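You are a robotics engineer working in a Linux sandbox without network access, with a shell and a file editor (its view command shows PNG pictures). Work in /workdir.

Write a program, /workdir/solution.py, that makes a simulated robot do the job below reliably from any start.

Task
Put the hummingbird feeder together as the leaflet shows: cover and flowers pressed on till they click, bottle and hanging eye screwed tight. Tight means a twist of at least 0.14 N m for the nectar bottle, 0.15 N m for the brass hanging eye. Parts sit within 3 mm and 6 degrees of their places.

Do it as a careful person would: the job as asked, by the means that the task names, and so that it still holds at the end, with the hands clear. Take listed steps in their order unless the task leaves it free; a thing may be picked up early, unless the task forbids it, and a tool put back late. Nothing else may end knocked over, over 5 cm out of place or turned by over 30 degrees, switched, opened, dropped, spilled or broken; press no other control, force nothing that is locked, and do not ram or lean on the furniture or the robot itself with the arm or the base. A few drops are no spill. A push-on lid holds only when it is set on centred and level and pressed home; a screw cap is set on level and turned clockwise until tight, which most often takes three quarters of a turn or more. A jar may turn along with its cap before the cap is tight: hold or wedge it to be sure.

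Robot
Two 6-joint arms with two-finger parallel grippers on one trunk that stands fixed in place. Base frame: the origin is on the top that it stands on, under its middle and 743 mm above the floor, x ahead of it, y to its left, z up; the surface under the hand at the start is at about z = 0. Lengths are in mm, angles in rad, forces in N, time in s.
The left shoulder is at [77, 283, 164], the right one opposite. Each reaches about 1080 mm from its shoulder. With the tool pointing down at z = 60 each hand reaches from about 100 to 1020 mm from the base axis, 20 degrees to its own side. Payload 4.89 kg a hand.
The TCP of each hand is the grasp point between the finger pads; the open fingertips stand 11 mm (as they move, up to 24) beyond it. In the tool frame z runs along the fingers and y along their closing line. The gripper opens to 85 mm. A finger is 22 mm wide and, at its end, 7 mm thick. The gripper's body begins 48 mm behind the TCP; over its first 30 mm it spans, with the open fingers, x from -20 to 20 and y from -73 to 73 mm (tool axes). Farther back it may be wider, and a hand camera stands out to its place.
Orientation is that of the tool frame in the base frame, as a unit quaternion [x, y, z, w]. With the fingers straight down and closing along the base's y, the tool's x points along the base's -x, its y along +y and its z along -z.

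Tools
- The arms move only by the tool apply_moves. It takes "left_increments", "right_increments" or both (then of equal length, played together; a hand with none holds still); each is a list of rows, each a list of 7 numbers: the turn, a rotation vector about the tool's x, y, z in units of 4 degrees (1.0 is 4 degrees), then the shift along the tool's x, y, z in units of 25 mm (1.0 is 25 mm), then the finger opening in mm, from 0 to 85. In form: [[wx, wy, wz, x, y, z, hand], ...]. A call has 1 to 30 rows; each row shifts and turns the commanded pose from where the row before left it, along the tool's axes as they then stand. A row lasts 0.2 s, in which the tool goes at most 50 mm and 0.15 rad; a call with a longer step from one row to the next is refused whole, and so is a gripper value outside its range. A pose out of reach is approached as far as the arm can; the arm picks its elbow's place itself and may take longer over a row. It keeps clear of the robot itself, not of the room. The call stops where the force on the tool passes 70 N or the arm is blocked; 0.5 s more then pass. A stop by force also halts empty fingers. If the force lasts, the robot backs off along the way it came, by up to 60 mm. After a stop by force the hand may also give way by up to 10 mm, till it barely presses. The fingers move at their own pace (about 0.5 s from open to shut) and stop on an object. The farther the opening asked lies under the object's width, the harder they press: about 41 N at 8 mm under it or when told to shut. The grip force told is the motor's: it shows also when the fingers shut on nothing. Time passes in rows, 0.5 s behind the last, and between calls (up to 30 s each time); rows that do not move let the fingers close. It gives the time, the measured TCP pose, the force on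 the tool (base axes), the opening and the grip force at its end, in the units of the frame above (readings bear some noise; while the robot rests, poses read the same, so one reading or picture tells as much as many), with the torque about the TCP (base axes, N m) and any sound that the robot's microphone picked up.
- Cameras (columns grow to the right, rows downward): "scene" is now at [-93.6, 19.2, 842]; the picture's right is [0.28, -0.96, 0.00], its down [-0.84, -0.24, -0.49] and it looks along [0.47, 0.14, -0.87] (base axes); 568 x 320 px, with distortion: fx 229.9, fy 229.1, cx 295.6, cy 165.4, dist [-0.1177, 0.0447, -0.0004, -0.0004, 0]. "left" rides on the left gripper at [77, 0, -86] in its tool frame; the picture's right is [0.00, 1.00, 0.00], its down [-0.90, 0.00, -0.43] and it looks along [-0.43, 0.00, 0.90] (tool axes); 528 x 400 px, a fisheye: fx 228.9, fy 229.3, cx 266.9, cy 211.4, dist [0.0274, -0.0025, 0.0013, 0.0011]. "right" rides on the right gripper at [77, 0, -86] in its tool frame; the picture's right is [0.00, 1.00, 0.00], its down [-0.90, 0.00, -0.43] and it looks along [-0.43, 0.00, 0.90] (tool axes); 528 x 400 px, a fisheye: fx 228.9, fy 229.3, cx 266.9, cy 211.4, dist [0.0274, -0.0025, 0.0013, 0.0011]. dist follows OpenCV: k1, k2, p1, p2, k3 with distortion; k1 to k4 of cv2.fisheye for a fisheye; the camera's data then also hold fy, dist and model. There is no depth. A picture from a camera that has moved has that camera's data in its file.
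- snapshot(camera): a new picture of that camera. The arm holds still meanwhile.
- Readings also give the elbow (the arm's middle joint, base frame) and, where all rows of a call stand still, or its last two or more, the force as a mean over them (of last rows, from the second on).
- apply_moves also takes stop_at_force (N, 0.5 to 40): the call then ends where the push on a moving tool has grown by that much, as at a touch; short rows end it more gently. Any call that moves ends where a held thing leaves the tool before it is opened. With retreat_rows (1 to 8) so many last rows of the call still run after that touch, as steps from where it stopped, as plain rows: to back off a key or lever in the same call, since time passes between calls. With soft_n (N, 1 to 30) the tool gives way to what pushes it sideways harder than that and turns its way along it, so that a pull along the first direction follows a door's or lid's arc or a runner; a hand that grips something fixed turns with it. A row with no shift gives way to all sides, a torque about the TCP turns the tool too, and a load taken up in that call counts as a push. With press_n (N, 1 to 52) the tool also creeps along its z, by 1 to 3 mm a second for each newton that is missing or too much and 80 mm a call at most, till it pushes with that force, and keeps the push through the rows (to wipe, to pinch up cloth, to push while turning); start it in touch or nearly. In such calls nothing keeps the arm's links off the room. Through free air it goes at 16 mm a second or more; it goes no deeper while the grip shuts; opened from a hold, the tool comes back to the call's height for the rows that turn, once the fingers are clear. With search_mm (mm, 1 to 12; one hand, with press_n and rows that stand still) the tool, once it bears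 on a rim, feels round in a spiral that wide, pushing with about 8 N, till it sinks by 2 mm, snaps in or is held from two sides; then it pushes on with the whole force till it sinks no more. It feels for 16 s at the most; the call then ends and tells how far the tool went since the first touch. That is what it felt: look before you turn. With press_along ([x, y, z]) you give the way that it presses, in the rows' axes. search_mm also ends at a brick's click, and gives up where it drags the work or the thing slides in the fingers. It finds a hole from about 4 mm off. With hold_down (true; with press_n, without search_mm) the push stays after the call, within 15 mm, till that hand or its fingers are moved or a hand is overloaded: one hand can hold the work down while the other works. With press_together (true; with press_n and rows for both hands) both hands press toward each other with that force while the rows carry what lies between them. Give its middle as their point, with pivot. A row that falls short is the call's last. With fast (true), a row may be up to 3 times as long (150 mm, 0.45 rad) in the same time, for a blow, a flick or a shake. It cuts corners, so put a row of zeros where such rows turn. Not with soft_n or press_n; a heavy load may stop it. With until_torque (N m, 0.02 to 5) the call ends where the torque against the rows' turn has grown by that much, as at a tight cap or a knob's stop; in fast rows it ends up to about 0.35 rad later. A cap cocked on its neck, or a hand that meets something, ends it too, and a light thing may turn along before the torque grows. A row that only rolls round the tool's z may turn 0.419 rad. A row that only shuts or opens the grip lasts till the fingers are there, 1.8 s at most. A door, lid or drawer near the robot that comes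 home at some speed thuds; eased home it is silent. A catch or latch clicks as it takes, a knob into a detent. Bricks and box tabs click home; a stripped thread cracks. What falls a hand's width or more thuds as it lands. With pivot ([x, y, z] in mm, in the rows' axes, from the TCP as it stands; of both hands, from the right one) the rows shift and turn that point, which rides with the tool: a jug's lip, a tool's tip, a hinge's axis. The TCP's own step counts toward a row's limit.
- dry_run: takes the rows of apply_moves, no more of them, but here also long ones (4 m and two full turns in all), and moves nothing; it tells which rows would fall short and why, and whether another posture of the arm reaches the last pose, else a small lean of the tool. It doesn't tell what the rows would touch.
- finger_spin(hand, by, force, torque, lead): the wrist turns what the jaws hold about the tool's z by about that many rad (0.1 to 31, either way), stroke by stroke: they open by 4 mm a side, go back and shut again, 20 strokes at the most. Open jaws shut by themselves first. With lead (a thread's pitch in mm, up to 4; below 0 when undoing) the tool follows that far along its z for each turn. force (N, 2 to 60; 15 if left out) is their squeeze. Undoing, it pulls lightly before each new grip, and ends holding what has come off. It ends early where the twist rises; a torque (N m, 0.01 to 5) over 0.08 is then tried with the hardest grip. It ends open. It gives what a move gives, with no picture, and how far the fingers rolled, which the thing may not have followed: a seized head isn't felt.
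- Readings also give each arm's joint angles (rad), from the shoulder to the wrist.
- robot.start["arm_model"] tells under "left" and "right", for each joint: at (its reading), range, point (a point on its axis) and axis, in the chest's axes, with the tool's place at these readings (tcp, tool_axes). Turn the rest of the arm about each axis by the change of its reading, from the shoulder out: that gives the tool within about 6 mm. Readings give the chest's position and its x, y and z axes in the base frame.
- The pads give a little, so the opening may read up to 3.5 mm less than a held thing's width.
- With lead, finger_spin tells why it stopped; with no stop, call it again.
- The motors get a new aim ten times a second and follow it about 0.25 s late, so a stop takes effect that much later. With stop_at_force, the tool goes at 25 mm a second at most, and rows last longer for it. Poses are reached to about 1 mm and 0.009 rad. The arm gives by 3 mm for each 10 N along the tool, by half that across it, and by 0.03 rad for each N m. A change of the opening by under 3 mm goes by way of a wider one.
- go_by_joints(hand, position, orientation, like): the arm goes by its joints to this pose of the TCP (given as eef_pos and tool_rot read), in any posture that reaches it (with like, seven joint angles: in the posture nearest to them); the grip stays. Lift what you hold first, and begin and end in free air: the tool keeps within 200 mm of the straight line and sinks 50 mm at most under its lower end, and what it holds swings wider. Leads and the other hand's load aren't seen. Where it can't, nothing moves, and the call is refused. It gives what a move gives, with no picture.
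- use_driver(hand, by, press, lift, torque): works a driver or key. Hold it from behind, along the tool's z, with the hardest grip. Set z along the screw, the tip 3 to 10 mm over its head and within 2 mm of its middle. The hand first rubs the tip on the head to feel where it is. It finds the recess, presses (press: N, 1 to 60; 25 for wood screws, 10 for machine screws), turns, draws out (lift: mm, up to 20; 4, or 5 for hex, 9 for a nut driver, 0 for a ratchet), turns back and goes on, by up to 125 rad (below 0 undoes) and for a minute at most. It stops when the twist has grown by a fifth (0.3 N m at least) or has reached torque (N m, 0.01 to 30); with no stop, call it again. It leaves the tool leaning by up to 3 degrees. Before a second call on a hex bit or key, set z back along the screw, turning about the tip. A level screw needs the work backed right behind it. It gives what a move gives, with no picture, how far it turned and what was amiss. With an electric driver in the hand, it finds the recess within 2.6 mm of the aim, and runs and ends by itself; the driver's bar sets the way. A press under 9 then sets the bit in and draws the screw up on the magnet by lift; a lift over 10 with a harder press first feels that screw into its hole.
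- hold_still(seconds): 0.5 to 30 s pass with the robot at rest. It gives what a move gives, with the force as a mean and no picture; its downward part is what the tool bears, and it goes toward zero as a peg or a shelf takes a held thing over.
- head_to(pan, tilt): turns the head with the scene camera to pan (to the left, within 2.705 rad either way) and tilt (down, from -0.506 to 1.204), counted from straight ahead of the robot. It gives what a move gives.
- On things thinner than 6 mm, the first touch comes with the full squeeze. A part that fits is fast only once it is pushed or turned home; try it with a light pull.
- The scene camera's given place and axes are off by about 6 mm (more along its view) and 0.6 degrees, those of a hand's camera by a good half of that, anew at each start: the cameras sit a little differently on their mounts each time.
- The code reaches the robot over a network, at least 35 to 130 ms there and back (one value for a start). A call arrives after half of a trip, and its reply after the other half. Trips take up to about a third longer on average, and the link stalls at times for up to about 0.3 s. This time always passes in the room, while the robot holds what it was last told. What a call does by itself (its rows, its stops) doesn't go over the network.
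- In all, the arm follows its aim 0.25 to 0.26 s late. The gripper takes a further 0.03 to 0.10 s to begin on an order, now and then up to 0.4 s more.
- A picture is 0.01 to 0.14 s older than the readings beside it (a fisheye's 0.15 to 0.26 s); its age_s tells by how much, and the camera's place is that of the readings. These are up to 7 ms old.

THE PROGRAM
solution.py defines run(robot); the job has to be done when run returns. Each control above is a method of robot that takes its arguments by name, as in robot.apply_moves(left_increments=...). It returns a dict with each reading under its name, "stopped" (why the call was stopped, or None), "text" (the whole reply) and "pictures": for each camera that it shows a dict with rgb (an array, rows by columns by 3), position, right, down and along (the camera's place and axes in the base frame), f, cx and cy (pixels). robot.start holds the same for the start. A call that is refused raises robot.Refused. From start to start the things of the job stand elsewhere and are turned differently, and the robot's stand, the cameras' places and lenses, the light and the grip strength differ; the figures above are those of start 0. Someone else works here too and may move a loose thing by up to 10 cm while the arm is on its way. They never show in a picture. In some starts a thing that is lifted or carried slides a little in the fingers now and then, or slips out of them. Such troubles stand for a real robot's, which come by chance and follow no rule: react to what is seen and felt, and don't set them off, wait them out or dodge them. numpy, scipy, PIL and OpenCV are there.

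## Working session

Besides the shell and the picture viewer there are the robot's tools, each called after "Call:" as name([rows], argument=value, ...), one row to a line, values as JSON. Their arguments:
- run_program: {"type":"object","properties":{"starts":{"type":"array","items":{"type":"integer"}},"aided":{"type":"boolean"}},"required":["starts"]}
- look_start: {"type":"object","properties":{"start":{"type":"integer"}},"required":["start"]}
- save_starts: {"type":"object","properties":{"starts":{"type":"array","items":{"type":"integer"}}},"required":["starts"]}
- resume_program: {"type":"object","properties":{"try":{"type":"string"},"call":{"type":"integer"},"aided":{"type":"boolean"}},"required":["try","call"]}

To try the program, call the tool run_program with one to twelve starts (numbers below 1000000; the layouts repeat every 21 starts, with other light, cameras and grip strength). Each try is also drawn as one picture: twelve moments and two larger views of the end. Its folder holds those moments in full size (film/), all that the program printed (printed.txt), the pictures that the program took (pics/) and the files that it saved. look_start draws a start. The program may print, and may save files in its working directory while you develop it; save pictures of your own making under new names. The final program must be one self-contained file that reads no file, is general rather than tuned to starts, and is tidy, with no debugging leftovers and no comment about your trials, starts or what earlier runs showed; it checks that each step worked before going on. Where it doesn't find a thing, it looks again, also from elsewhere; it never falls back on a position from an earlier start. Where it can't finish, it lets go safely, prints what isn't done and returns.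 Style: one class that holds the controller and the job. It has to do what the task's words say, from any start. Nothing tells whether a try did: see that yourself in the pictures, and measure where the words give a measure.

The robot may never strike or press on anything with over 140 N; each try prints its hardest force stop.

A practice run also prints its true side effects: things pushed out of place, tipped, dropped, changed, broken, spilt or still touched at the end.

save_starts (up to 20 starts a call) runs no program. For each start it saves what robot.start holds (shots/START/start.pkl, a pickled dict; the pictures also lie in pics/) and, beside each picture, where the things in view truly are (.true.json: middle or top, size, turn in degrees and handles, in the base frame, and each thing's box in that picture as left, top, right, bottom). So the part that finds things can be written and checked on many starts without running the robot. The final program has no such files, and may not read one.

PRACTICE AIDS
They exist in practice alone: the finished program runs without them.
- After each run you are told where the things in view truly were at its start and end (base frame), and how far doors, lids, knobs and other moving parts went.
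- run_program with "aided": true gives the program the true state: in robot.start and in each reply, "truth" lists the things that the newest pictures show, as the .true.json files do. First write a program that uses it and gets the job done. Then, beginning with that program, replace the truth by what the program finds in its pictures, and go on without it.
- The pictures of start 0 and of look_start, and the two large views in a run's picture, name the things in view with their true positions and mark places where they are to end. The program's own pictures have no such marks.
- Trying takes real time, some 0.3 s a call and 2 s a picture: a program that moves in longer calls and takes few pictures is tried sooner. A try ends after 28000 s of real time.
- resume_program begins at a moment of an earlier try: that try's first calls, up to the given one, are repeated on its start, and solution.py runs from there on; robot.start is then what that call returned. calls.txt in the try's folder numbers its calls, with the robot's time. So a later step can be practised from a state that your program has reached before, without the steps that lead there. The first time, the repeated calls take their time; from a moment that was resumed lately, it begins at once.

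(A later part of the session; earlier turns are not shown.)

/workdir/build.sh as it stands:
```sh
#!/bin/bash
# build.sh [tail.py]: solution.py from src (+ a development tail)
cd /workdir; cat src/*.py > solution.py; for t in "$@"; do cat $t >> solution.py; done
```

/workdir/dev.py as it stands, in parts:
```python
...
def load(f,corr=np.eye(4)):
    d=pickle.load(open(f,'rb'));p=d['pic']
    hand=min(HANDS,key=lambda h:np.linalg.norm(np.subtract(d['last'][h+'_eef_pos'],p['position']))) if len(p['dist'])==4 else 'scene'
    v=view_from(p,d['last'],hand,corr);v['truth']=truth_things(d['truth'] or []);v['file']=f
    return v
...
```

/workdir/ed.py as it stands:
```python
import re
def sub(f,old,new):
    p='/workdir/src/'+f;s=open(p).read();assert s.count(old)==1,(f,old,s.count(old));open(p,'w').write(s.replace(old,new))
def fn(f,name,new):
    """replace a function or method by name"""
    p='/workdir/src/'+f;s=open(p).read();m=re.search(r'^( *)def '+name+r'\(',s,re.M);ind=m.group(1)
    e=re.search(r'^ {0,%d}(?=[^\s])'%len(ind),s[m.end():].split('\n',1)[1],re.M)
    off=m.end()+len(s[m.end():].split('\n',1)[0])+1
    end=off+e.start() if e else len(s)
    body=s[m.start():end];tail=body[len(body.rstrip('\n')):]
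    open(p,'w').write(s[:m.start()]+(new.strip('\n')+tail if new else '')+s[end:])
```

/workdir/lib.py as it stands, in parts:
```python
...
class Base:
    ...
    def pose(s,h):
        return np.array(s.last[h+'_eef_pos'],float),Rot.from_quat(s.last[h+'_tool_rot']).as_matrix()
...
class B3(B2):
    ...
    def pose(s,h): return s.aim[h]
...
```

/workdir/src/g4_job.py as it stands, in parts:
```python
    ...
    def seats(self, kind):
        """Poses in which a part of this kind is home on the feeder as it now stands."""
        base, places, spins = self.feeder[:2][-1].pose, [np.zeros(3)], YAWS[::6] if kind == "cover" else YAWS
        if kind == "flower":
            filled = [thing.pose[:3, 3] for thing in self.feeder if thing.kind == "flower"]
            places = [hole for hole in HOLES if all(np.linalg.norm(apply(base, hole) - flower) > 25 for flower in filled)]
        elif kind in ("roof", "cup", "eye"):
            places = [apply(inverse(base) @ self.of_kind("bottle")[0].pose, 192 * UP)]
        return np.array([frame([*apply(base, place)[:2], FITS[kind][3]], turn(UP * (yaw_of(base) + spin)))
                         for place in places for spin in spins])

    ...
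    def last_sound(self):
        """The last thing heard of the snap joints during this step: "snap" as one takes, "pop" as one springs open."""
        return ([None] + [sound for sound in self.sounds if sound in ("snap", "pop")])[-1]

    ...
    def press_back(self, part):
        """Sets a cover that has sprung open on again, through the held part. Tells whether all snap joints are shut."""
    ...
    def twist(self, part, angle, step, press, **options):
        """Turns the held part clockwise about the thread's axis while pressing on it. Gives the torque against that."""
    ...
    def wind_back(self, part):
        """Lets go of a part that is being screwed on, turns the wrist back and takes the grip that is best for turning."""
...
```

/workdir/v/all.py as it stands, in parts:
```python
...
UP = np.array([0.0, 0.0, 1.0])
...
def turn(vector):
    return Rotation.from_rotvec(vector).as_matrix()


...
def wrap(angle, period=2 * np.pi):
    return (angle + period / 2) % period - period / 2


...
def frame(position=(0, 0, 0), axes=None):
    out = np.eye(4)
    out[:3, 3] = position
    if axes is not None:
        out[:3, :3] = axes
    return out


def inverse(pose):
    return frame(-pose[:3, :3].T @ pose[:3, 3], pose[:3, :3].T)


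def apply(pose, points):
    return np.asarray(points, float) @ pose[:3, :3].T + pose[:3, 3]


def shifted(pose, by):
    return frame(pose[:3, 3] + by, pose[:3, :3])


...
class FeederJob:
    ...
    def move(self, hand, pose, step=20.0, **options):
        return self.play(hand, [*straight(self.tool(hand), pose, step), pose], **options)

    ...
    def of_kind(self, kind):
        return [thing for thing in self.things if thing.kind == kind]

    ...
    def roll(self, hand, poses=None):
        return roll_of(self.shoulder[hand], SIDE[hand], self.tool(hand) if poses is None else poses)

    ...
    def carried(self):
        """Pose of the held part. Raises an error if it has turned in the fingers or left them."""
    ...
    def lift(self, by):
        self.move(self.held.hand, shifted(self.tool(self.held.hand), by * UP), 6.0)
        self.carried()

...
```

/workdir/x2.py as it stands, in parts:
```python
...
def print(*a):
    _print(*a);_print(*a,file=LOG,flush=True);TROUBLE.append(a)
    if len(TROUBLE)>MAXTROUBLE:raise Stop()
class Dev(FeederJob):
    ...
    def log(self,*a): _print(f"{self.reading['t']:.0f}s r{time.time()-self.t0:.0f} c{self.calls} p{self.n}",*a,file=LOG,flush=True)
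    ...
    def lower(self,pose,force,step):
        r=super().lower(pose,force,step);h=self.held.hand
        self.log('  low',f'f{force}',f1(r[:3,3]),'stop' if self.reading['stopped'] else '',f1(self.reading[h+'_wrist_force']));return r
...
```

```bash
cd /workdir && cat > /tmp/p.py <<'E'
exec(open('/workdir/ed.py').read())
sub('g4_job.py','''            places = [apply(inverse(base) @ self.of_kind("bottle")[0].pose, 192 * UP)]''','''            places = [apply(inverse(base) @ thing.pose, 192 * UP) for thing in self.feeder if thing.kind == "bottle"] or places''')
E
python3 /tmp/p.py
cat > x5.py <<'E'
class Dev(Dev):
    def tr(self,tag):
        r=self.robot.snapshot(camera='scene');T={x['name'].split()[-1]:x for x in r['truth']}
        self.log('X',tag,[(k,x['yaw'],x['centre'][2],x['tilt']) for k,x in T.items() if k in('dish','cover','bottle','eye')])
        return np.radians(wrap(T['dish']['yaw']-T['cover']['yaw'],90)) if 'dish' in T and 'cover' in T else 0.
    def screw(self,part):
        r=super().screw(part)
        if part.kind!='eye' or getattr(self,'done',0):return r
        self.done=1;h=part.hand
        self.tr('tight')
        if self.roll(h)<-1:self.wind_back(part)
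        for k in range(20):
            self.twist(part,.08,.041,3.+.4*k)
            if self.last_sound()=='pop':break
        off=self.tr('popped')
        if self.press_back(part):self.tr('back');return r
        for up in (3,6,16,25):
            off=self.tr('before');self.lift(up)
            self.move(h,part.pose@frame(axes=turn(off*UP))@inverse(part.in_hand));self.tr(f'up{up}')
            self.lower(shifted(self.carried(),-(up+6)*UP),6.,.7)
            if self.last_sound()=='snap':break
        self.tr('end');self.sounds.append('snap')
        return r
E
./build.sh && export OMP_NUM_THREADS=1 && nproc && timeout 300 python3 fake.py 46 47 | cut -c1-400; ./build.sh x2.py x5.py; python3 -c "import solution"; rm -f log.txt
```

```text
1
46 t752 cpu18 coR ~fl(170,-346) flR34 >(107,166) flR flR43 >(441,-25) flR44 >(423,35) flR flL flR23 >(451,-22) flR boR ~ro(239,416) roR11 ~cu(282,357) cuR eyR
47 t709 cpu18 coR flR flR ~fl(406,-201) flR ~fl(461,-250) flR cuR23 >(267,377) eyR23 >(458,47) boR roL cuR ~ey(509,49) eyR
```

Call:
run_program(starts=[46], aided=true)

```text
start 46: the program ran to its end; ended at 1066 s after 562 calls; force stops 0; side effects: none; picture: runs/030_start46/film.png
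truly, at the start (base frame, mm): nectar dish middle [238.0, 35.0, 15.0], turned -87.0 degrees; copper rain roof middle [211.0, 450.0, 18.0], turned 171.0 degrees; ant moat cup middle [318.0, 315.0, 14.0], turned -141.0 degrees; feeder cover middle [159.0, 260.0, 14.0], turned -102.0 degrees; feeding flower middle [124.0, -293.0, 10.0], turned -153.0 degrees; feeding flower middle [98.0, -183.0, 10.0], turned -146.0 degrees; feeding flower middle [95.0, -50.0, 10.0], turned -170.0 degrees; feeding flower middle [78.0, -208.0, 10.0], turned -102.0 degrees; nectar bottle middle [410.0, -139.0, 96.0], turned -172.0 degrees; brass hanging eye middle [310.0, 205.0, 23.0], turned -93.0 degrees; leaflet middle [504.0, 352.0, 133.0], turned -86.0 degrees; drying block middle [205.0, -165.0, 10.0], turned -90.0 degrees
truly, at the end (base frame, mm): nectar dish middle [237.0, 36.0, 15.0], turned -130.0 degrees; copper rain roof middle [238.0, 36.0, 174.0], turned -13.0 degrees; ant moat cup middle [238.0, 36.0, 205.0], turned 70.0 degrees; feeder cover middle [238.0, 36.0, 37.0], turned 96.0 degrees; feeding flower middle [242.0, -9.0, 36.0], turned 63.0 degrees; feeding flower middle [284.0, 41.0, 36.0], turned -98.0 degrees; feeding flower middle [192.0, 32.0, 36.0], turned 15.0 degrees; feeding flower middle [233.0, 82.0, 36.0], turned 114.0 degrees; nectar bottle middle [238.0, 36.0, 130.0], turned -168.0 degrees; brass hanging eye middle [237.0, 36.0, 242.0], turned -152.0 degrees
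Trying again: the rain roof is not home yet
The rain roof looks home, but a snap joint was not heard to take.
The feeder is put together.
```

```bash
cd /workdir; grep -v -E " (feeder|rec|held) " runs/030_start46/log.txt | cut -c1-170 | awk '/GRIP|PUT|INSPECT|X |HEARD|Trying|NOTE|STOP|SURVEY|DRY|The /{print;next} /tw 0.08|stop$/{print}' 
```

```text
51s r69 c24 p10 SURVEY [] blo(209,-165) cov(164,256) dis(242,36) roo(213,446) lea(513,353 y-86) cup(319,311) bot(414,-139) flo(100,-49) flo(129,-290) eye(312,204) flo(84,
108s r113 c44 p16 GRIP cover right w39.6 lean0 roll-0.2 (-0.4 0.0 15.5)
123s r132 c51 p17 HEARD ['snap']
128s r139 c55 p18 INSPECT cover True 0.3 err(-0.2 0.6 -0.3) t0 dyaw-1 [('dish', -87.0), ('cover', -87.0)]
155s r168 c65 p20 GRIP flower right w28.2 lean34 roll1.7 (4.3 0.0 23.0)
174s r187 c72 p21 PUT flower (106.5 165.8 0.6) tilt0
190s r204 c81 p23 GRIP flower right w26.3 lean0 roll0.1 (0.1 0.0 18.7)
206s r223 c88 p24 HEARD ['snap']
211s r229 c92 p25 INSPECT flower True 0.5 err(-0.2 0.7 -0.3) t0 [('dish', -87.0), ('cover', -87.0)]
287s r308 c116 p32 GRIP flower left w27.0 lean43 roll1.8 (-7.1 0.0 22.7)
306s r326 c124 p33 PUT flower (415.2 28.5 13.5) tilt91
341s r357 c138 p36 GRIP flower right w27.6 lean14 roll0.1 (-0.1 0.0 19.0)
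357s r374 c146 p37 PUT flower (449.1 -21.5 0.9) tilt0
371s r388 c154 p39 GRIP flower right w27.1 lean0 roll-0.5 (-0.2 0.0 18.8)
387s r406 c161 p40 HEARD ['snap']
392s r411 c165 p41 INSPECT flower True 0.5 err(-0.3 0.7 -0.3) t0 [('dish', -87.0), ('cover', -87.0)]
418s r435 c176 p43 GRIP flower left w27.5 lean0 roll-0.2 (-0.1 0.0 19.1)
435s r459 c184 p44 HEARD ['snap']
440s r465 c188 p45 INSPECT flower True 1.5 err(-0.7 0.3 0.7) t0 [('dish', -87.0), ('cover', -87.0)]
468s r494 c200 p47 GRIP flower right w27.6 lean23 roll-2.5 (0.4 0.0 23.5)
489s r517 c211 p48 PUT flower (421.9 35.2 0.1) tilt0
505s r534 c219 p50 GRIP flower right w26.9 lean0 roll0.1 (0.2 0.0 19.6)
521s r555 c226 p51 HEARD ['snap']
526s r564 c230 p52 INSPECT flower True 0.7 err(0.7 1.1 -0.1) t0 [('dish', -87.0), ('cover', -87.0)]
542s r581 c240 p54 GRIP bottle right w5.5 lean0 roll-0.1 (0.0 0.0 9.1)
601s r673 c261 p55   tw 5.50 roll0.73 T-0.05 (237.2 37.5 34.0) (1.5 -0.5 0.3) stop
602s r675 c262 p55   tw 0.08 roll0.66 T0.10 (237.8 37.9 34.0) (-0.7 1.6 7.6) 
603s r677 c263 p55   tw 0.08 roll0.58 T0.15 (237.7 35.0 34.0) (1.3 1.7 5.9) 
604s r678 c264 p55   tw 0.08 roll0.51 T0.18 (237.2 34.5 34.0) (-0.1 -1.1 7.4) 
605s r680 c265 p55   tw 0.08 roll0.43 T0.23 (236.5 34.8 33.9) (0.0 -1.8 4.5) 
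606s r682 c266 p55   tw 0.08 roll0.35 T0.15 (237.4 36.6 33.8) (-2.2 1.8 5.2) 
607s r683 c267 p55   tw 0.08 roll0.26 T0.24 (237.1 35.0 33.8) (0.6 0.2 5.8) 
613s r690 c271 p56 INSPECT bottle True 0.2 err(-0.0 0.0 0.2) t0 [('dish', -128.0), ('cover', -128.0)]
632s r709 c281 p58 GRIP roof right w25.4 lean11 roll1.2 (-0.0 0.0 20.7)
760s r897 c372 p59 HEARD ['pop']
794s r975 c398 p60 INSPECT roof True 0.6 err(0.0 -0.5 -0.2) t0 [('dish', -128.0), ('cover', -127.0)]
Trying again: the rain roof is not home yet
806s r989 c405 p61 GRIP roof right w25.8 lean0 roll0.1 (-0.5 0.0 18.2)
831s r1028 c425 p62 INSPECT roof True 1.0 err(1.1 -0.9 0.2) t0 [('dish', -128.0), ('cover', -127.0)]
The rain roof looks home, but a snap joint was not heard to take.
848s r1044 c434 p64 GRIP cup right w47.5 lean0 roll-0.0 (-0.4 0.0 10.2)
875s r1076 c447 p66 INSPECT cup True 0.2 err(-0.4 0.2 0.7) t0 [('dish', -128.0), ('cover', -127.0)]
894s r1094 c456 p68 GRIP eye right w6.2 lean0 roll0.5 (0.1 0.0 13.1)
1010s r1324 c511 p69   tw 3.14 roll-0.58 T-0.06 (237.2 36.3 219.1) (1.5 0.4 0.3) stop
1011s r1326 c512 p69   tw 0.08 roll-0.65 T0.10 (237.3 36.3 219.1) (0.7 -0.9 4.6) 
1012s r1328 c513 p69   tw 0.08 roll-0.74 T0.07 (237.3 36.2 219.0) (-0.6 -0.5 2.4) 
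1013s r1331 c514 p69   tw 0.08 roll-0.81 T0.10 (237.8 36.5 219.0) (-0.7 0.0 3.2) 
1014s r1333 c515 p69   tw 0.08 roll-0.90 T0.11 (237.8 36.5 219.0) (-0.2 -0.8 3.4) 
1015s r1335 c516 p69   tw 0.08 roll-0.97 T0.16 (237.8 36.6 219.0) (-1.1 -1.1 2.7) 
1016s r1338 c517 p69   tw 0.08 roll-1.05 T0.14 (237.3 35.8 219.0) (1.0 -0.7 3.4) 
1017s r1340 c518 p69   tw 0.08 roll-1.13 T0.15 (237.2 36.3 219.0) (-0.6 0.3 3.3) 
1018s r1343 c519 p69   tw 0.08 roll-1.21 T0.13 (237.1 36.4 219.0) (0.4 0.6 3.0) 
1019s r1346 c520 p69   tw 0.08 roll-1.29 T0.18 (237.7 36.7 219.0) (1.2 0.0 4.0) 
1020s r1349 c521 p69   tw 0.08 roll-1.37 T0.08 (238.2 35.6 219.0) (0.0 -0.3 0.2) 
1021s r1352 c522 p69   tw 0.08 roll-1.45 T0.11 (236.7 36.0 219.1) (0.2 0.0 4.0) 
1022s r1355 c523 p69   tw 0.08 roll-1.53 T0.16 (238.0 36.7 219.0) (1.2 -0.8 3.2) 
1023s r1359 c524 p69   tw 0.08 roll-1.61 T0.15 (237.2 36.5 219.1) (0.2 0.6 5.9) 
1024s r1362 c525 p69   tw 0.08 roll-1.69 T0.16 (237.2 36.5 219.1) (-1.0 -0.7 5.8) 
1025s r1365 c526 p69   tw 0.08 roll-1.77 T0.18 (237.6 36.2 219.1) (0.2 -0.3 3.7) 
1026s r1368 c527 p69   tw 0.08 roll-1.85 T0.22 (237.6 36.3 219.1) (0.1 -0.4 3.6) 
1027s r1371 c528 p69   tw 0.08 roll-1.93 T0.18 (237.6 36.5 219.1) (-0.3 0.3 3.7) 
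1028s r1374 c529 p69   tw 0.08 roll-2.01 T0.17 (237.6 36.6 219.1) (0.5 0.3 3.8) 
1028s r1375 c529 p69 X tight [('dish', -129.0, 15.0, 0), ('cover', 178.0, 37.0, 0), ('bottle', -86.0, 130.0, 0), ('eye', -62.0, 242.0, 0)]
1035s r1386 c534 p69   tw 0.08 roll1.06 T0.20 (237.3 36.7 219.2) (-0.3 -1.3 5.0) 
1036s r1389 c535 p69   tw 0.08 roll0.97 T0.13 (237.7 36.2 219.2) (-0.1 1.2 2.0) 
1037s r1391 c536 p69   tw 0.08 roll0.90 T0.16 (236.8 36.5 219.1) (0.0 0.4 4.1) 
1038s r1394 c537 p69   tw 0.08 roll0.81 T0.13 (237.1 36.6 219.0) (-0.3 0.0 3.5) 
1039s r1396 c538 p69   tw 0.08 roll0.73 T0.21 (238.2 36.3 218.9) (0.0 0.3 3.6) 
1040s r1399 c539 p69   tw 0.08 roll0.66 T0.19 (237.4 35.8 219.1) (1.0 0.6 5.8) 
1041s r1401 c540 p69   tw 0.08 roll0.58 T0.22 (237.3 36.4 219.1) (0.9 -0.2 5.7) 
1042s r1403 c541 p69   tw 0.08 roll0.50 T0.28 (237.4 36.7 219.1) (0.2 0.3 6.3) 
1043s r1405 c542 p69   tw 0.08 roll0.42 T0.20 (237.7 36.2 219.0) (-0.1 0.5 6.1) 
1044s r1408 c543 p69   tw 0.08 roll0.33 T0.23 (237.8 36.5 219.0) (-0.4 1.0 7.3) 
1045s r1410 c544 p69   tw 0.08 roll0.26 T0.25 (237.6 36.0 219.0) (0.0 -1.1 5.8) 
1046s r1412 c545 p69   tw 0.08 roll0.17 T0.24 (237.0 36.1 219.0) (-0.2 -0.8 7.0) 
1047s r1414 c546 p69   tw 0.08 roll0.10 T0.20 (237.1 36.3 219.0) (0.8 -0.5 6.8) 
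1048s r1416 c547 p69   tw 0.08 roll0.02 T0.22 (237.7 36.8 218.9) (0.6 0.1 7.0) 
1049s r1418 c548 p69   tw 0.08 roll-0.06 T0.20 (237.9 36.1 218.9) (-0.2 -0.3 6.9) 
1050s r1421 c549 p69   tw 0.08 roll-0.14 T0.32 (237.1 36.4 218.9) (-1.4 -0.4 8.8) 
1051s r1423 c550 p69   tw 0.08 roll-0.22 T0.19 (237.9 36.2 218.8) (1.6 0.9 8.6) 
1052s r1426 c551 p69   tw 0.08 roll-0.30 T0.28 (237.7 36.5 218.8) (-0.1 -0.7 10.2) 
1053s r1429 c552 p69   tw 0.08 roll-0.38 T0.26 (237.2 36.7 218.7) (-0.8 1.3 9.0) 
1054s r1431 c553 p69   tw 0.08 roll-0.46 T0.24 (237.8 36.3 218.7) (-0.3 -0.5 9.3) 
1054s r1432 c553 p69 X popped [('dish', -130.0, 15.0, 0), ('cover', 96.0, 37.0, 0), ('bottle', -168.0, 130.0, 0), ('eye', -152.0, 242.0, 0)]
1054s r1433 c553 p69 X back [('dish', -130.0, 15.0, 0), ('cover', 96.0, 37.0, 0), ('bottle', -168.0, 130.0, 0), ('eye', -152.0, 242.0, 0)]
1060s r1440 c557 p70 INSPECT eye True 0.2 err(1.0 0.3 0.1) t0 dyaw-1 [('dish', -130.0), ('cover', 96.0)]
```

```bash
cd /workdir && awk '/INSPECT bottle/{p=1} p{print} /GRIP cup/{exit}' runs/030_start46/log.txt | cut -c1-150; tail -n +372 runs/030_start46/calls.txt | head -8 | cut -c1-400
```

```text
613s r690 c271 p56 INSPECT bottle True 0.2 err(-0.0 0.0 0.2) t0 [('dish', -128.0), ('cover', -128.0)]
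620s r698 c273 p57  rec roof 1 True (210.9 450.6 0.0) tilt0 moved2.5 err(-0.1 0.6 -0.8) t0
622s r701 c275 p58  rec roof 2 True (210.7 450.5 0.0) tilt0 moved0.3 err(-0.3 0.5 -0.8) t0
632s r709 c281 p58 GRIP roof right w25.4 lean11 roll1.2 (-0.0 0.0 20.7)
639s r719 c284 p59  held roof shift (0.7 -0.0 3.2) deg (0.1 -0.0 -0.0) err(-0.1 5.4 -2.8) t26
639s r719 c284 p59  feeder True (238.3 37.9) moved0.9 err(0.3 0.9 -0.6) t0 dyaw0 rod(238.6 37.2)
642s r724 c285 p59 FEEL roof (238.6 37.2 156.0)
649s r734 c289 p59   low f2.5 (239.1 37.6 206.6) stop (0.1 0.0 0.8)
653s r740 c292 p59   low f2.5 (238.2 37.6 206.7) stop (-0.5 0.4 0.9)
658s r746 c295 p59   low f2.5 (239.1 36.9 207.0) stop (-0.2 0.1 1.2)
661s r751 c298 p59   low f2.5 (237.9 36.5 207.4) stop (-0.4 0.3 0.1)
668s r758 c303 p59   low f2.5 (238.4 38.7 206.2) stop (1.0 -0.7 0.4)
674s r765 c308 p59   low f2.5 (240.6 36.3 207.1) stop (0.7 0.2 -0.1)
680s r772 c313 p59   low f2.5 (238.8 35.4 207.7) stop (0.4 -0.1 0.6)
684s r779 c316 p59   low f2.5 (236.5 37.5 206.8) stop (0.9 0.1 0.2)
688s r784 c319 p59   low f2.5 (240.0 38.6 206.0) stop (0.7 0.4 -0.3)
692s r790 c322 p59   low f2.5 (237.0 36.1 207.5) stop (0.6 1.2 -0.3)
697s r796 c325 p59   low f2.5 (238.0 39.4 205.6) stop (-0.5 2.2 0.8)
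701s r802 c328 p59   low f2.5 (240.8 37.0 206.8) stop (0.0 0.5 0.2)
705s r807 c331 p59   low f2.5 (237.7 38.8 206.2) stop (0.1 0.6 0.0)
709s r813 c334 p59   low f2.5 (239.5 35.5 207.6) stop (-0.1 -0.1 0.0)
715s r822 c339 p59   low f2.5 (238.1 35.4 207.6) stop (0.7 -0.1 0.7)
721s r830 c344 p59   low f2.5 (239.8 39.1 205.8) stop (-0.2 0.2 0.7)
725s r835 c347 p59   low f2.5 (236.3 38.2 206.3) stop (0.4 0.3 0.4)
730s r843 c351 p59   low f2.5 (238.9 37.4 206.9) stop (0.1 -0.8 0.5)
736s r850 c355 p59   low f2.5 (236.8 36.2 207.3) stop (1.6 0.5 0.5)
740s r856 c358 p59   low f2.5 (241.6 37.6 206.5) stop (0.3 -0.3 -0.4)
744s r863 c361 p59   low f2.5 (237.0 34.6 208.1) stop (-0.1 1.5 0.3)
748s r869 c364 p59   low f2.5 (240.4 35.2 207.7) stop (-0.3 0.1 1.4)
753s r880 c367 p59   low f2.5 (238.4 39.8 199.6) stop (0.1 0.4 -0.5)
754s r883 c368 p59   low f3.0 (238.6 39.9 199.7) stop (-1.1 -0.1 0.6)
756s r887 c369 p59   low f4.0 (238.4 39.8 199.4) stop (-1.3 0.6 0.7)
758s r892 c371 p59   low f3.0 (238.8 39.9 199.6) stop (-1.2 -0.2 0.3)
760s r897 c372 p59 HEARD ['pop']
760s r897 c372 p59   low f5.5 (239.0 39.7 199.5) stop (0.1 -1.3 1.2)
762s r901 c374 p59   low f3.0 (239.1 39.6 199.5) stop (0.0 -0.2 1.9)
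764s r907 c375 p59   low f7.0 (239.0 39.6 199.3) stop (0.2 0.5 0.5)
766s r913 c377 p59   low f3.0 (239.0 39.6 199.5) stop (-0.1 0.7 1.1)
769s r919 c378 p59   low f9.0 (239.0 39.6 199.3) stop (-0.5 0.0 0.8)
774s r930 c382 p59   low f6.0 (239.0 39.5 199.3) stop (-1.0 -0.3 0.4)
778s r939 c385 p59   low f6.0 (239.0 39.5 199.4) stop (-0.9 -0.3 1.5)
781s r948 c388 p59   low f6.0 (238.8 39.5 199.4) stop (-0.3 0.1 2.1)
785s r957 c391 p59   low f6.0 (238.9 39.6 199.5) stop (-1.4 -0.4 0.3)
788s r966 c394 p59   low f6.0 (238.7 39.4 199.5) stop (-1.1 -0.3 0.6)
794s r975 c398 p60  feeder True (238.7 37.1) moved0.8 err(-0.3 1.1 -0.6) t0 dyaw-0 rod(238.9 36.8)
794s r975 c398 p60 INSPECT roof True 0.6 err(0.0 -0.5 -0.2) t0 [('dish', -128.0), ('cover', -127.0)]
Trying again: the rain roof is not home yet
797s r980 c401 p61  feeder True (238.4 37.5) moved0.4 err(-0.6 1.5 -0.6) t0 dyaw-1 rod(238.8 36.6)
806s r989 c405 p61 GRIP roof right w25.8 lean0 roll0.1 (-0.5 0.0 18.2)
808s r993 c406 p61   low f4.0 (238.5 37.1 156.6) stop (0.7 -0.6 0.2)
811s r1001 c409 p61   low f6.0 (238.4 37.2 156.6) stop (-0.1 0.6 0.0)
815s r1007 c412 p61   low f6.0 (238.4 37.2 156.6) stop (-0.6 0.3 0.3)
818s r1013 c415 p61   low f6.0 (238.3 37.3 156.6) stop (-0.2 0.6 0.2)
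822s r1017 c418 p61   low f6.0 (238.1 37.4 156.7) stop (-0.5 0.5 -0.3)
825s r1023 c421 p61   low f6.0 (238.3 37.4 156.7) stop (0.0 -0.6 0.1)
831s r1028 c425 p62  feeder True (238.7 37.0) moved0.6 err(-0.3 1.0 -0.6) t0 dyaw-0 rod(238.7 36.0)
831s r1028 c425 p62 INSPECT roof True 1.0 err(1.1 -0.9 0.2) t0 [('dish', -128.0), ('cover', -127.0)]
The rain roof looks home, but a snap joint was not heard to take.
836s r1034 c427 p63  rec cup 1 True (317.5 315.2 0.0) tilt0 moved4.4 err(-0.5 0.2 0.0) t0
840s r1039 c430 p64  rec cup 2 True (317.5 315.2 -0.0) tilt0 moved0.0 err(-0.5 0.2 -0.0) t0
848s r1044 c434 p64 GRIP cup right w47.5 lean0 roll-0.0 (-0.4 0.0 10.2)
372 760.1 s apply_moves
373 761.1 s apply_moves
374 762.1 s apply_moves
375 764.4 s apply_moves
376 765.5 s apply_moves
377 766.5 s apply_moves
378 769.1 s apply_moves
379 770.0 s apply_moves
```

View /workdir/runs/030_start46/film.png

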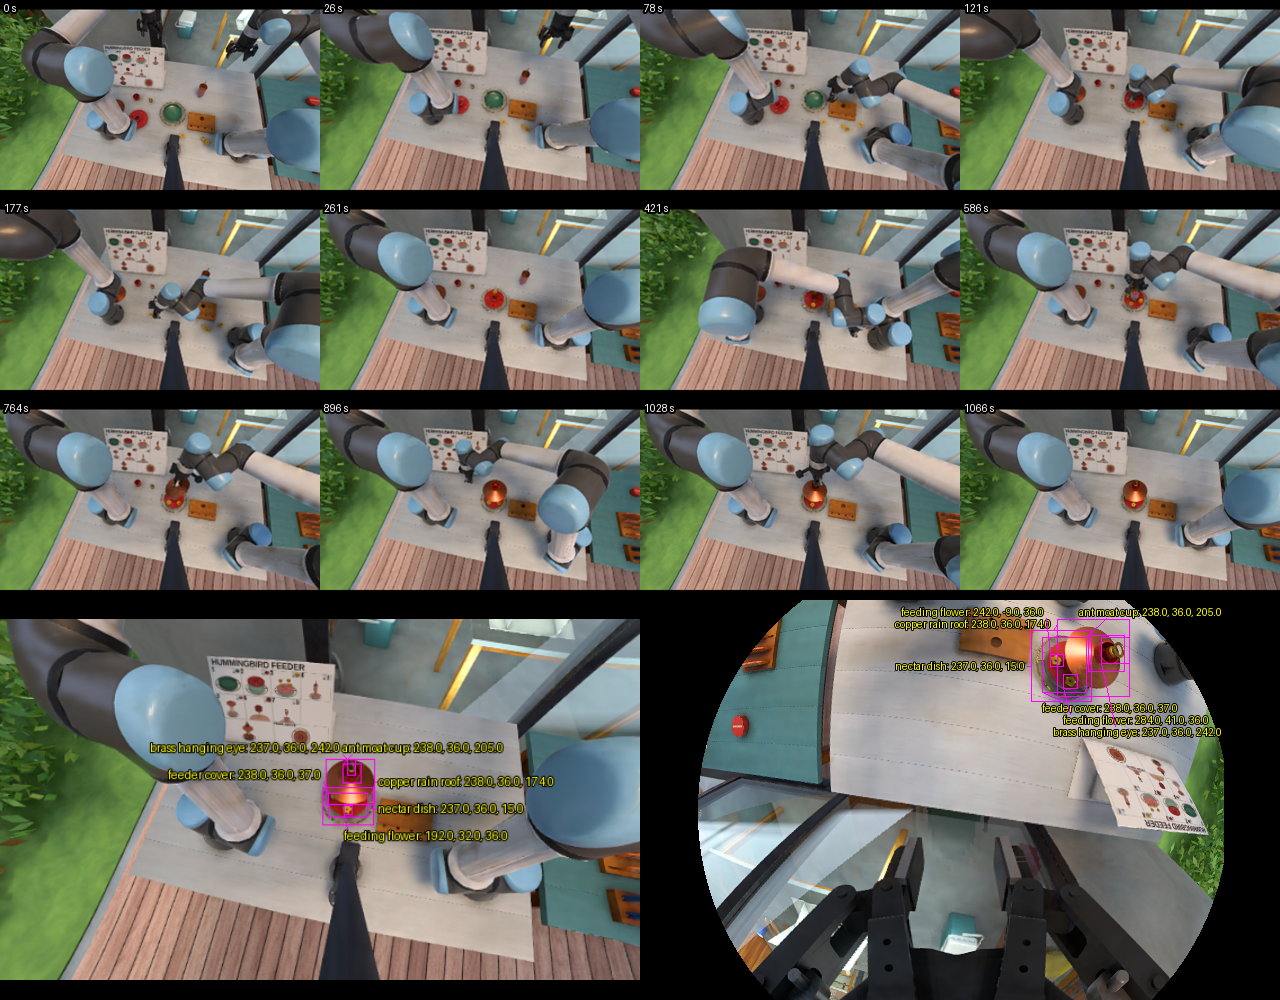

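```bash
cd /workdir && cat dev.py && cat src/f_edges.py && python3 - <<'E'
import pickle,cv2,numpy as np
ims=[]
for n in (58,59):
    d=pickle.load(open(f'runs/030_start46/{n:03d}.pkl','rb'));ims.append(cv2.resize(d['pic']['rgb'][:,:,::-1],None,fx=1.5,fy=1.5,interpolation=cv2.INTER_CUBIC))
    print([x for x in d['truth'] if 'roof' in x['name']])
    print(d['in_hand'],d['last']['right_eef_pos'],d['last']['right_tool_rot'],d['last']['right_opening'])
cv2.imwrite('v/a.png',np.hstack(ims))
E
```

```text
import pickle,json,glob,os,sys,time
open('/workdir/v/all.py','w').write(''.join(open(f).read() for f in sorted(glob.glob('/workdir/src/*.py'))));exec(compile(open('/workdir/v/all.py').read(),'/workdir/v/all.py','exec'))
np.set_printoptions(precision=2,suppress=True,linewidth=170)
HEIGHT=dict(dish=30,cover=27,flower=21,bottle=192,roof=35,cup=28,eye=45,block=20,leaflet=265)
def truth_things(ts):
    out=[]
    for t in ts:
        k=t['name'].split()[-1]
        c=np.array(t['centre'],float)
        z=c[2]-HEIGHT[k]/2
        out.append(dict(kind=k,pose=frame([c[0],c[1],0 if abs(z)<.8 else z],turn(UP*np.radians(t['yaw']))),tilt=t['tilt'],centre=c))
    return out
JOB=FeederJob(SimpleNamespace(start=pickle.load(open('/workdir/shots/0/start.pkl','rb'))))
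def view_from(pic,last,hand,corr=np.eye(4)):
    JOB.reading=last;JOB.correction[hand]=corr;return JOB.view_of(hand,pic)
def draw(v,things,im=None,sc=1):
    im=cv2.resize(bgr(v),None,fx=sc,fy=sc,interpolation=cv2.INTER_CUBIC) if im is None else im
    for k,p in things:
        if k=='leaflet':P=wire(np.array([[-210,-96,0],[210,-96,0],[210,44,265],[-210,44,265],[-210,-96,0.]]),10)[0]
        elif k=='block':P=solids(k)[0][1]
        else:
            P=edges_of(k,apply(inverse(p),v['pose'][:3,3]))[0];P=P[~hidden(apply(p,P),v['pose'][:3,3],[SimpleNamespace(kind=k,pose=p)])]
        for q in (project(v,apply(p,P))+.5)*sc-.5:
            if abs(q).max()<1e4:cv2.circle(im,tuple(np.round(q).astype(int)),0 if sc<3 else 1,(255,255,0),-1)
    return im
def load(f,corr=np.eye(4)):
    d=pickle.load(open(f,'rb'));p=d['pic']
    hand=min(HANDS,key=lambda h:np.linalg.norm(np.subtract(d['last'][h+'_eef_pos'],p['position']))) if len(p['dist'])==4 else 'scene'
    v=view_from(p,d['last'],hand,corr);v['truth']=truth_things(d['truth'] or []);v['file']=f
    return v
def start_views(s):
    st=pickle.load(open(f'/workdir/shots/{s}/start.pkl','rb'));th={}
    for c in ['scene','left','right']:
        for t in json.load(open(f'/workdir/shots/{s}/pics/000_{c}.true.json'))['things']: th[(t['name'],tuple(t['centre']))]=t
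    return [view_from(st['pictures'][c],st,c) for c in ['scene','left','right']],truth_things(th.values())
def bgr(v): return np.clip(v['rgb'][:,:,::-1],0,255).astype(np.uint8)
def grid(ims,cols,out='/workdir/v/a.png'):
    h=max(i.shape[0] for i in ims);w=max(i.shape[1] for i in ims);rows=(len(ims)+cols-1)//cols
    M=np.zeros((h*rows,w*cols,3),np.uint8)
    for k,i in enumerate(ims):
        r,c=divmod(k,cols);M[r*h:r*h+i.shape[0],c*w:c*w+i.shape[1]]=i
    cv2.imwrite(out,M)
def restore(run,*ns):
    """JOB as it was at the last of these pictures; gives the views"""
    d0=glob.glob(f'/workdir/runs/{run}*')[0] if not os.path.isdir(run) else run;V=[]
    for n in ns:
        d=pickle.load(open(f'{d0}/{n:03d}.pkl','rb'));JOB.things=[];JOB.feeder=[];JOB.held=None
        for k,p,f,h in d['things']:
            JOB.add(k,p);t=JOB.things[-1]
            if f:JOB.feeder.append(t)
            if h:JOB.held=t;t.in_hand=d['in_hand'];t.hand=d['hand'];t.width=d['last'][d['hand']+'_opening'];t.grip=GRIPS[k][0][0]*UP
        JOB.feeder.sort(key=lambda t:(('dish',)+ORDER).index(t.kind))
        v=view_from(d['pic'],d['last'],d['hand'],d['corr']);v['truth']=truth_things(d['truth']);V.append(v)
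    return V
def nearest(kind,xy): return min(JOB.of_kind(kind),key=lambda t:np.linalg.norm(t.pose[:2,3]-xy))
def crop(v,things,at,half=100,sc=4):
    c=(project(v,np.array(at,float))*sc).astype(int);im=cv2.copyMakeBorder(draw(v,things,sc=sc),half,half,half,half,0)
    return im[c[1]:c[1]+2*half,c[0]:c[0]+2*half]


# ---------------------------------------------------------------- measuring things by their edges

def nearest_edges(view, pixels, normals, reach):
    """For each pixel, how far along its normal the likeliest edge lies, and how clear that edge is (0 to 1)."""
    offsets = np.arange(-reach - 1.5, reach + 1.6, 0.5)
    tones = sample(view["tones"], pixels[:, None] + offsets[:, None] * normals[:, None])
    change, offsets = np.linalg.norm(tones[:, 4:] - tones[:, :-4], axis=-1), offsets[2:-2]
    before, here, after = change[:, :-2], change[:, 1:-1], change[:, 2:]
    merit = np.sqrt(here) * ((here >= before) & (here > after)) * np.exp(-(offsets[1:-1] / reach) ** 2)
    pick = np.arange(len(pixels)), merit.argmax(1)
    fraction = 0.25 * (after - before)[pick] / np.maximum((2 * here - before - after)[pick], 1e-6)
    return offsets[1:-1][pick[1]] + np.clip(fraction, -0.3, 0.3), np.clip(here[pick] / 0.12, 0, 1) ** 2 * (merit[pick] > 0)


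def pixel_rates(view, points, normals, pivot):
    """How fast points move along their normals in the picture, for each shift along and turn about the pivot's axes."""
    axes = pivot[:3, :3].T
    moves = np.concatenate([np.broadcast_to(axes, (len(points), 3, 3)), np.cross(axes, (points - pivot[:3, 3])[:, None])], 1)
    return ((project(view, points[:, None] + 1e-4 * moves) - project(view, points)[:, None]) * normals[:, None]).sum(-1) * 1e4


def fit_edges(views, groups, scene, camera_spread=None, reaches=(5, 3, 2, 1.5)):
    """Moves groups of things until their edges lie on those in the views. Gives the share of edges that agrees.

    A group is (things, pivot, spread): it moves as one, by shifts along and turns about the pivot's axes that are
    about as large as the six spreads. With camera_spread the views' one camera is corrected too.
    """
    spread = np.concatenate([group[2] for group in groups] + [camera_spread or np.zeros(6)]) + 1e-6
    moved, sights, agreement = np.zeros(len(spread)), [], 0.0
    for view, (number, (members, pivot, _)) in itertools.product(views, enumerate(groups)):
        for thing in members:
            points, tangents = edges_of(thing.kind, apply(inverse(thing.pose), view["pose"][:3, 3]))
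            shows = in_sight(view, apply(thing.pose, points), [thing] + [other for other in scene if other is not thing])
            if shows.sum() > 4:
                sights.append((view, number, pivot, thing, points[shows], tangents[shows]))
    for reach in reaches if sights else ():
        rates, misses, weights = [], [], []
        for view, number, pivot, thing, local, tangents in sights:
            points = apply(thing.pose, local)
            pixels = project(view, points)
            normals = unit(project(view, apply(thing.pose, local + 0.1 * tangents)) - pixels)[:, ::-1] * [1, -1]
            rate = np.zeros((len(points), len(spread)))
            rate[:, 6 * number:6 * number + 6] = pixel_rates(view, points, normals, pivot)
            rate[:, -6:] = -pixel_rates(view, points, normals, view["pose"])
            for series, value in zip((rates, misses, weights), (rate, *nearest_edges(view, pixels, normals, reach))):
                series.append(value)
        rates, misses, weights = np.vstack(rates) * spread, np.concatenate(misses), np.concatenate(weights)
        step = np.zeros(len(spread))
        for scale in np.array([0.7, 0.4, 0.3, 0.3]) * reach:
            trusted = rates.T * weights / (1 + ((misses - rates @ step) / scale) ** 2) ** 2
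            step = np.linalg.solve(trusted @ rates + np.eye(len(spread)), trusted @ misses - moved)
        moved += step
        agreement = np.mean((weights > 0.1) & (abs(misses - rates @ step) < 0.8))
        steps = (step * spread).reshape(-1, 6)
        for (members, pivot, _), motion in zip(groups, steps):
            for thing in members:
                thing.pose = pivot @ nudge(motion) @ inverse(pivot) @ thing.pose
        for view in views:
            view["pose"] = view["pose"] @ nudge(steps[-1])
    return agreement


def spin_into_place(views, things):
    """Turns things about the first one's axis until their spokes, holes and flowers lie on edges in the views."""
    centre, curves = frame(things[0].pose[:3, 3]), []
    for thing in things:
        shape = SHAPES[thing.kind]
        marks = [(points + side * radius * np.cross(tangents, UP), tangents)
                 for points, tangents, radius in shape.get("tubes", [])[1:] for side in (-1, 1)]
        marks += [circle(13.3, 20.5, 20), circle(2.4, 15.5, 12)] if thing.kind == "flower" else shape.get("lines", [])
        curves += [apply(inverse(centre) @ thing.pose, [points, points + 0.1 * tangents]) for points, tangents in marks]
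    spins = np.arange(-120, 120) * np.pi / 120
    points, ahead = np.einsum("sij,cpj->cspi", turn(spins[:, None] * UP), np.concatenate(curves, 1)) + centre[:3, 3]
    clarity = np.zeros(len(spins))
    for view in views:
        pixels = project(view, points)
        normals = 1.2 * unit(project(view, ahead) - pixels)[..., ::-1] * [1, -1]
        change = np.linalg.norm(sample(view["tones"], pixels + normals) - sample(view["tones"], pixels - normals), axis=-1)
        clarity += (np.minimum(change, 0.2) * sample(view["free"], pixels + normals) * sample(view["free"], pixels - normals)).sum(1)
    best = spins[np.argmax(clarity)]
    best = max(wrap(best + YAWS[::6]), key=lambda spin: np.interp(spin, spins, clarity) * (1 - 0.1 * abs(spin)))
    for thing in things:
        thing.pose = centre @ frame(axes=turn(UP * best)) @ inverse(centre) @ thing.pose
[{'name': 'copper rain roof', 'centre': [211.0, 450.0, 18.0], 'size': [142.0, 142.0, 35.0], 'yaw': 171.0, 'tilt': 0, 'foot_top_z': [0.0, 35.0]}]
None [224.6, 437.4, 121.1] [0.919, -0.382, -0.091, -0.035] 42.3
[{'name': 'copper rain roof', 'centre': [250.0, 144.0, 321.0], 'size': [142.0, 142.0, 35.0], 'yaw': 106.0, 'tilt': 26, 'foot_top_z': [266.0, 376.0]}]
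[[-0.69106914 -0.69431331 -0.20087925  5.70565093]
 [-0.70876068  0.705449    0.         -0.        ]
 [ 0.14171007  0.14237531 -0.97961601 48.64418293]
 [ 0.          0.          0.          1.        ]] [249.3, 145.4, 353.1] [-0.654, 0.75, 0.066, 0.075] 24.1
```

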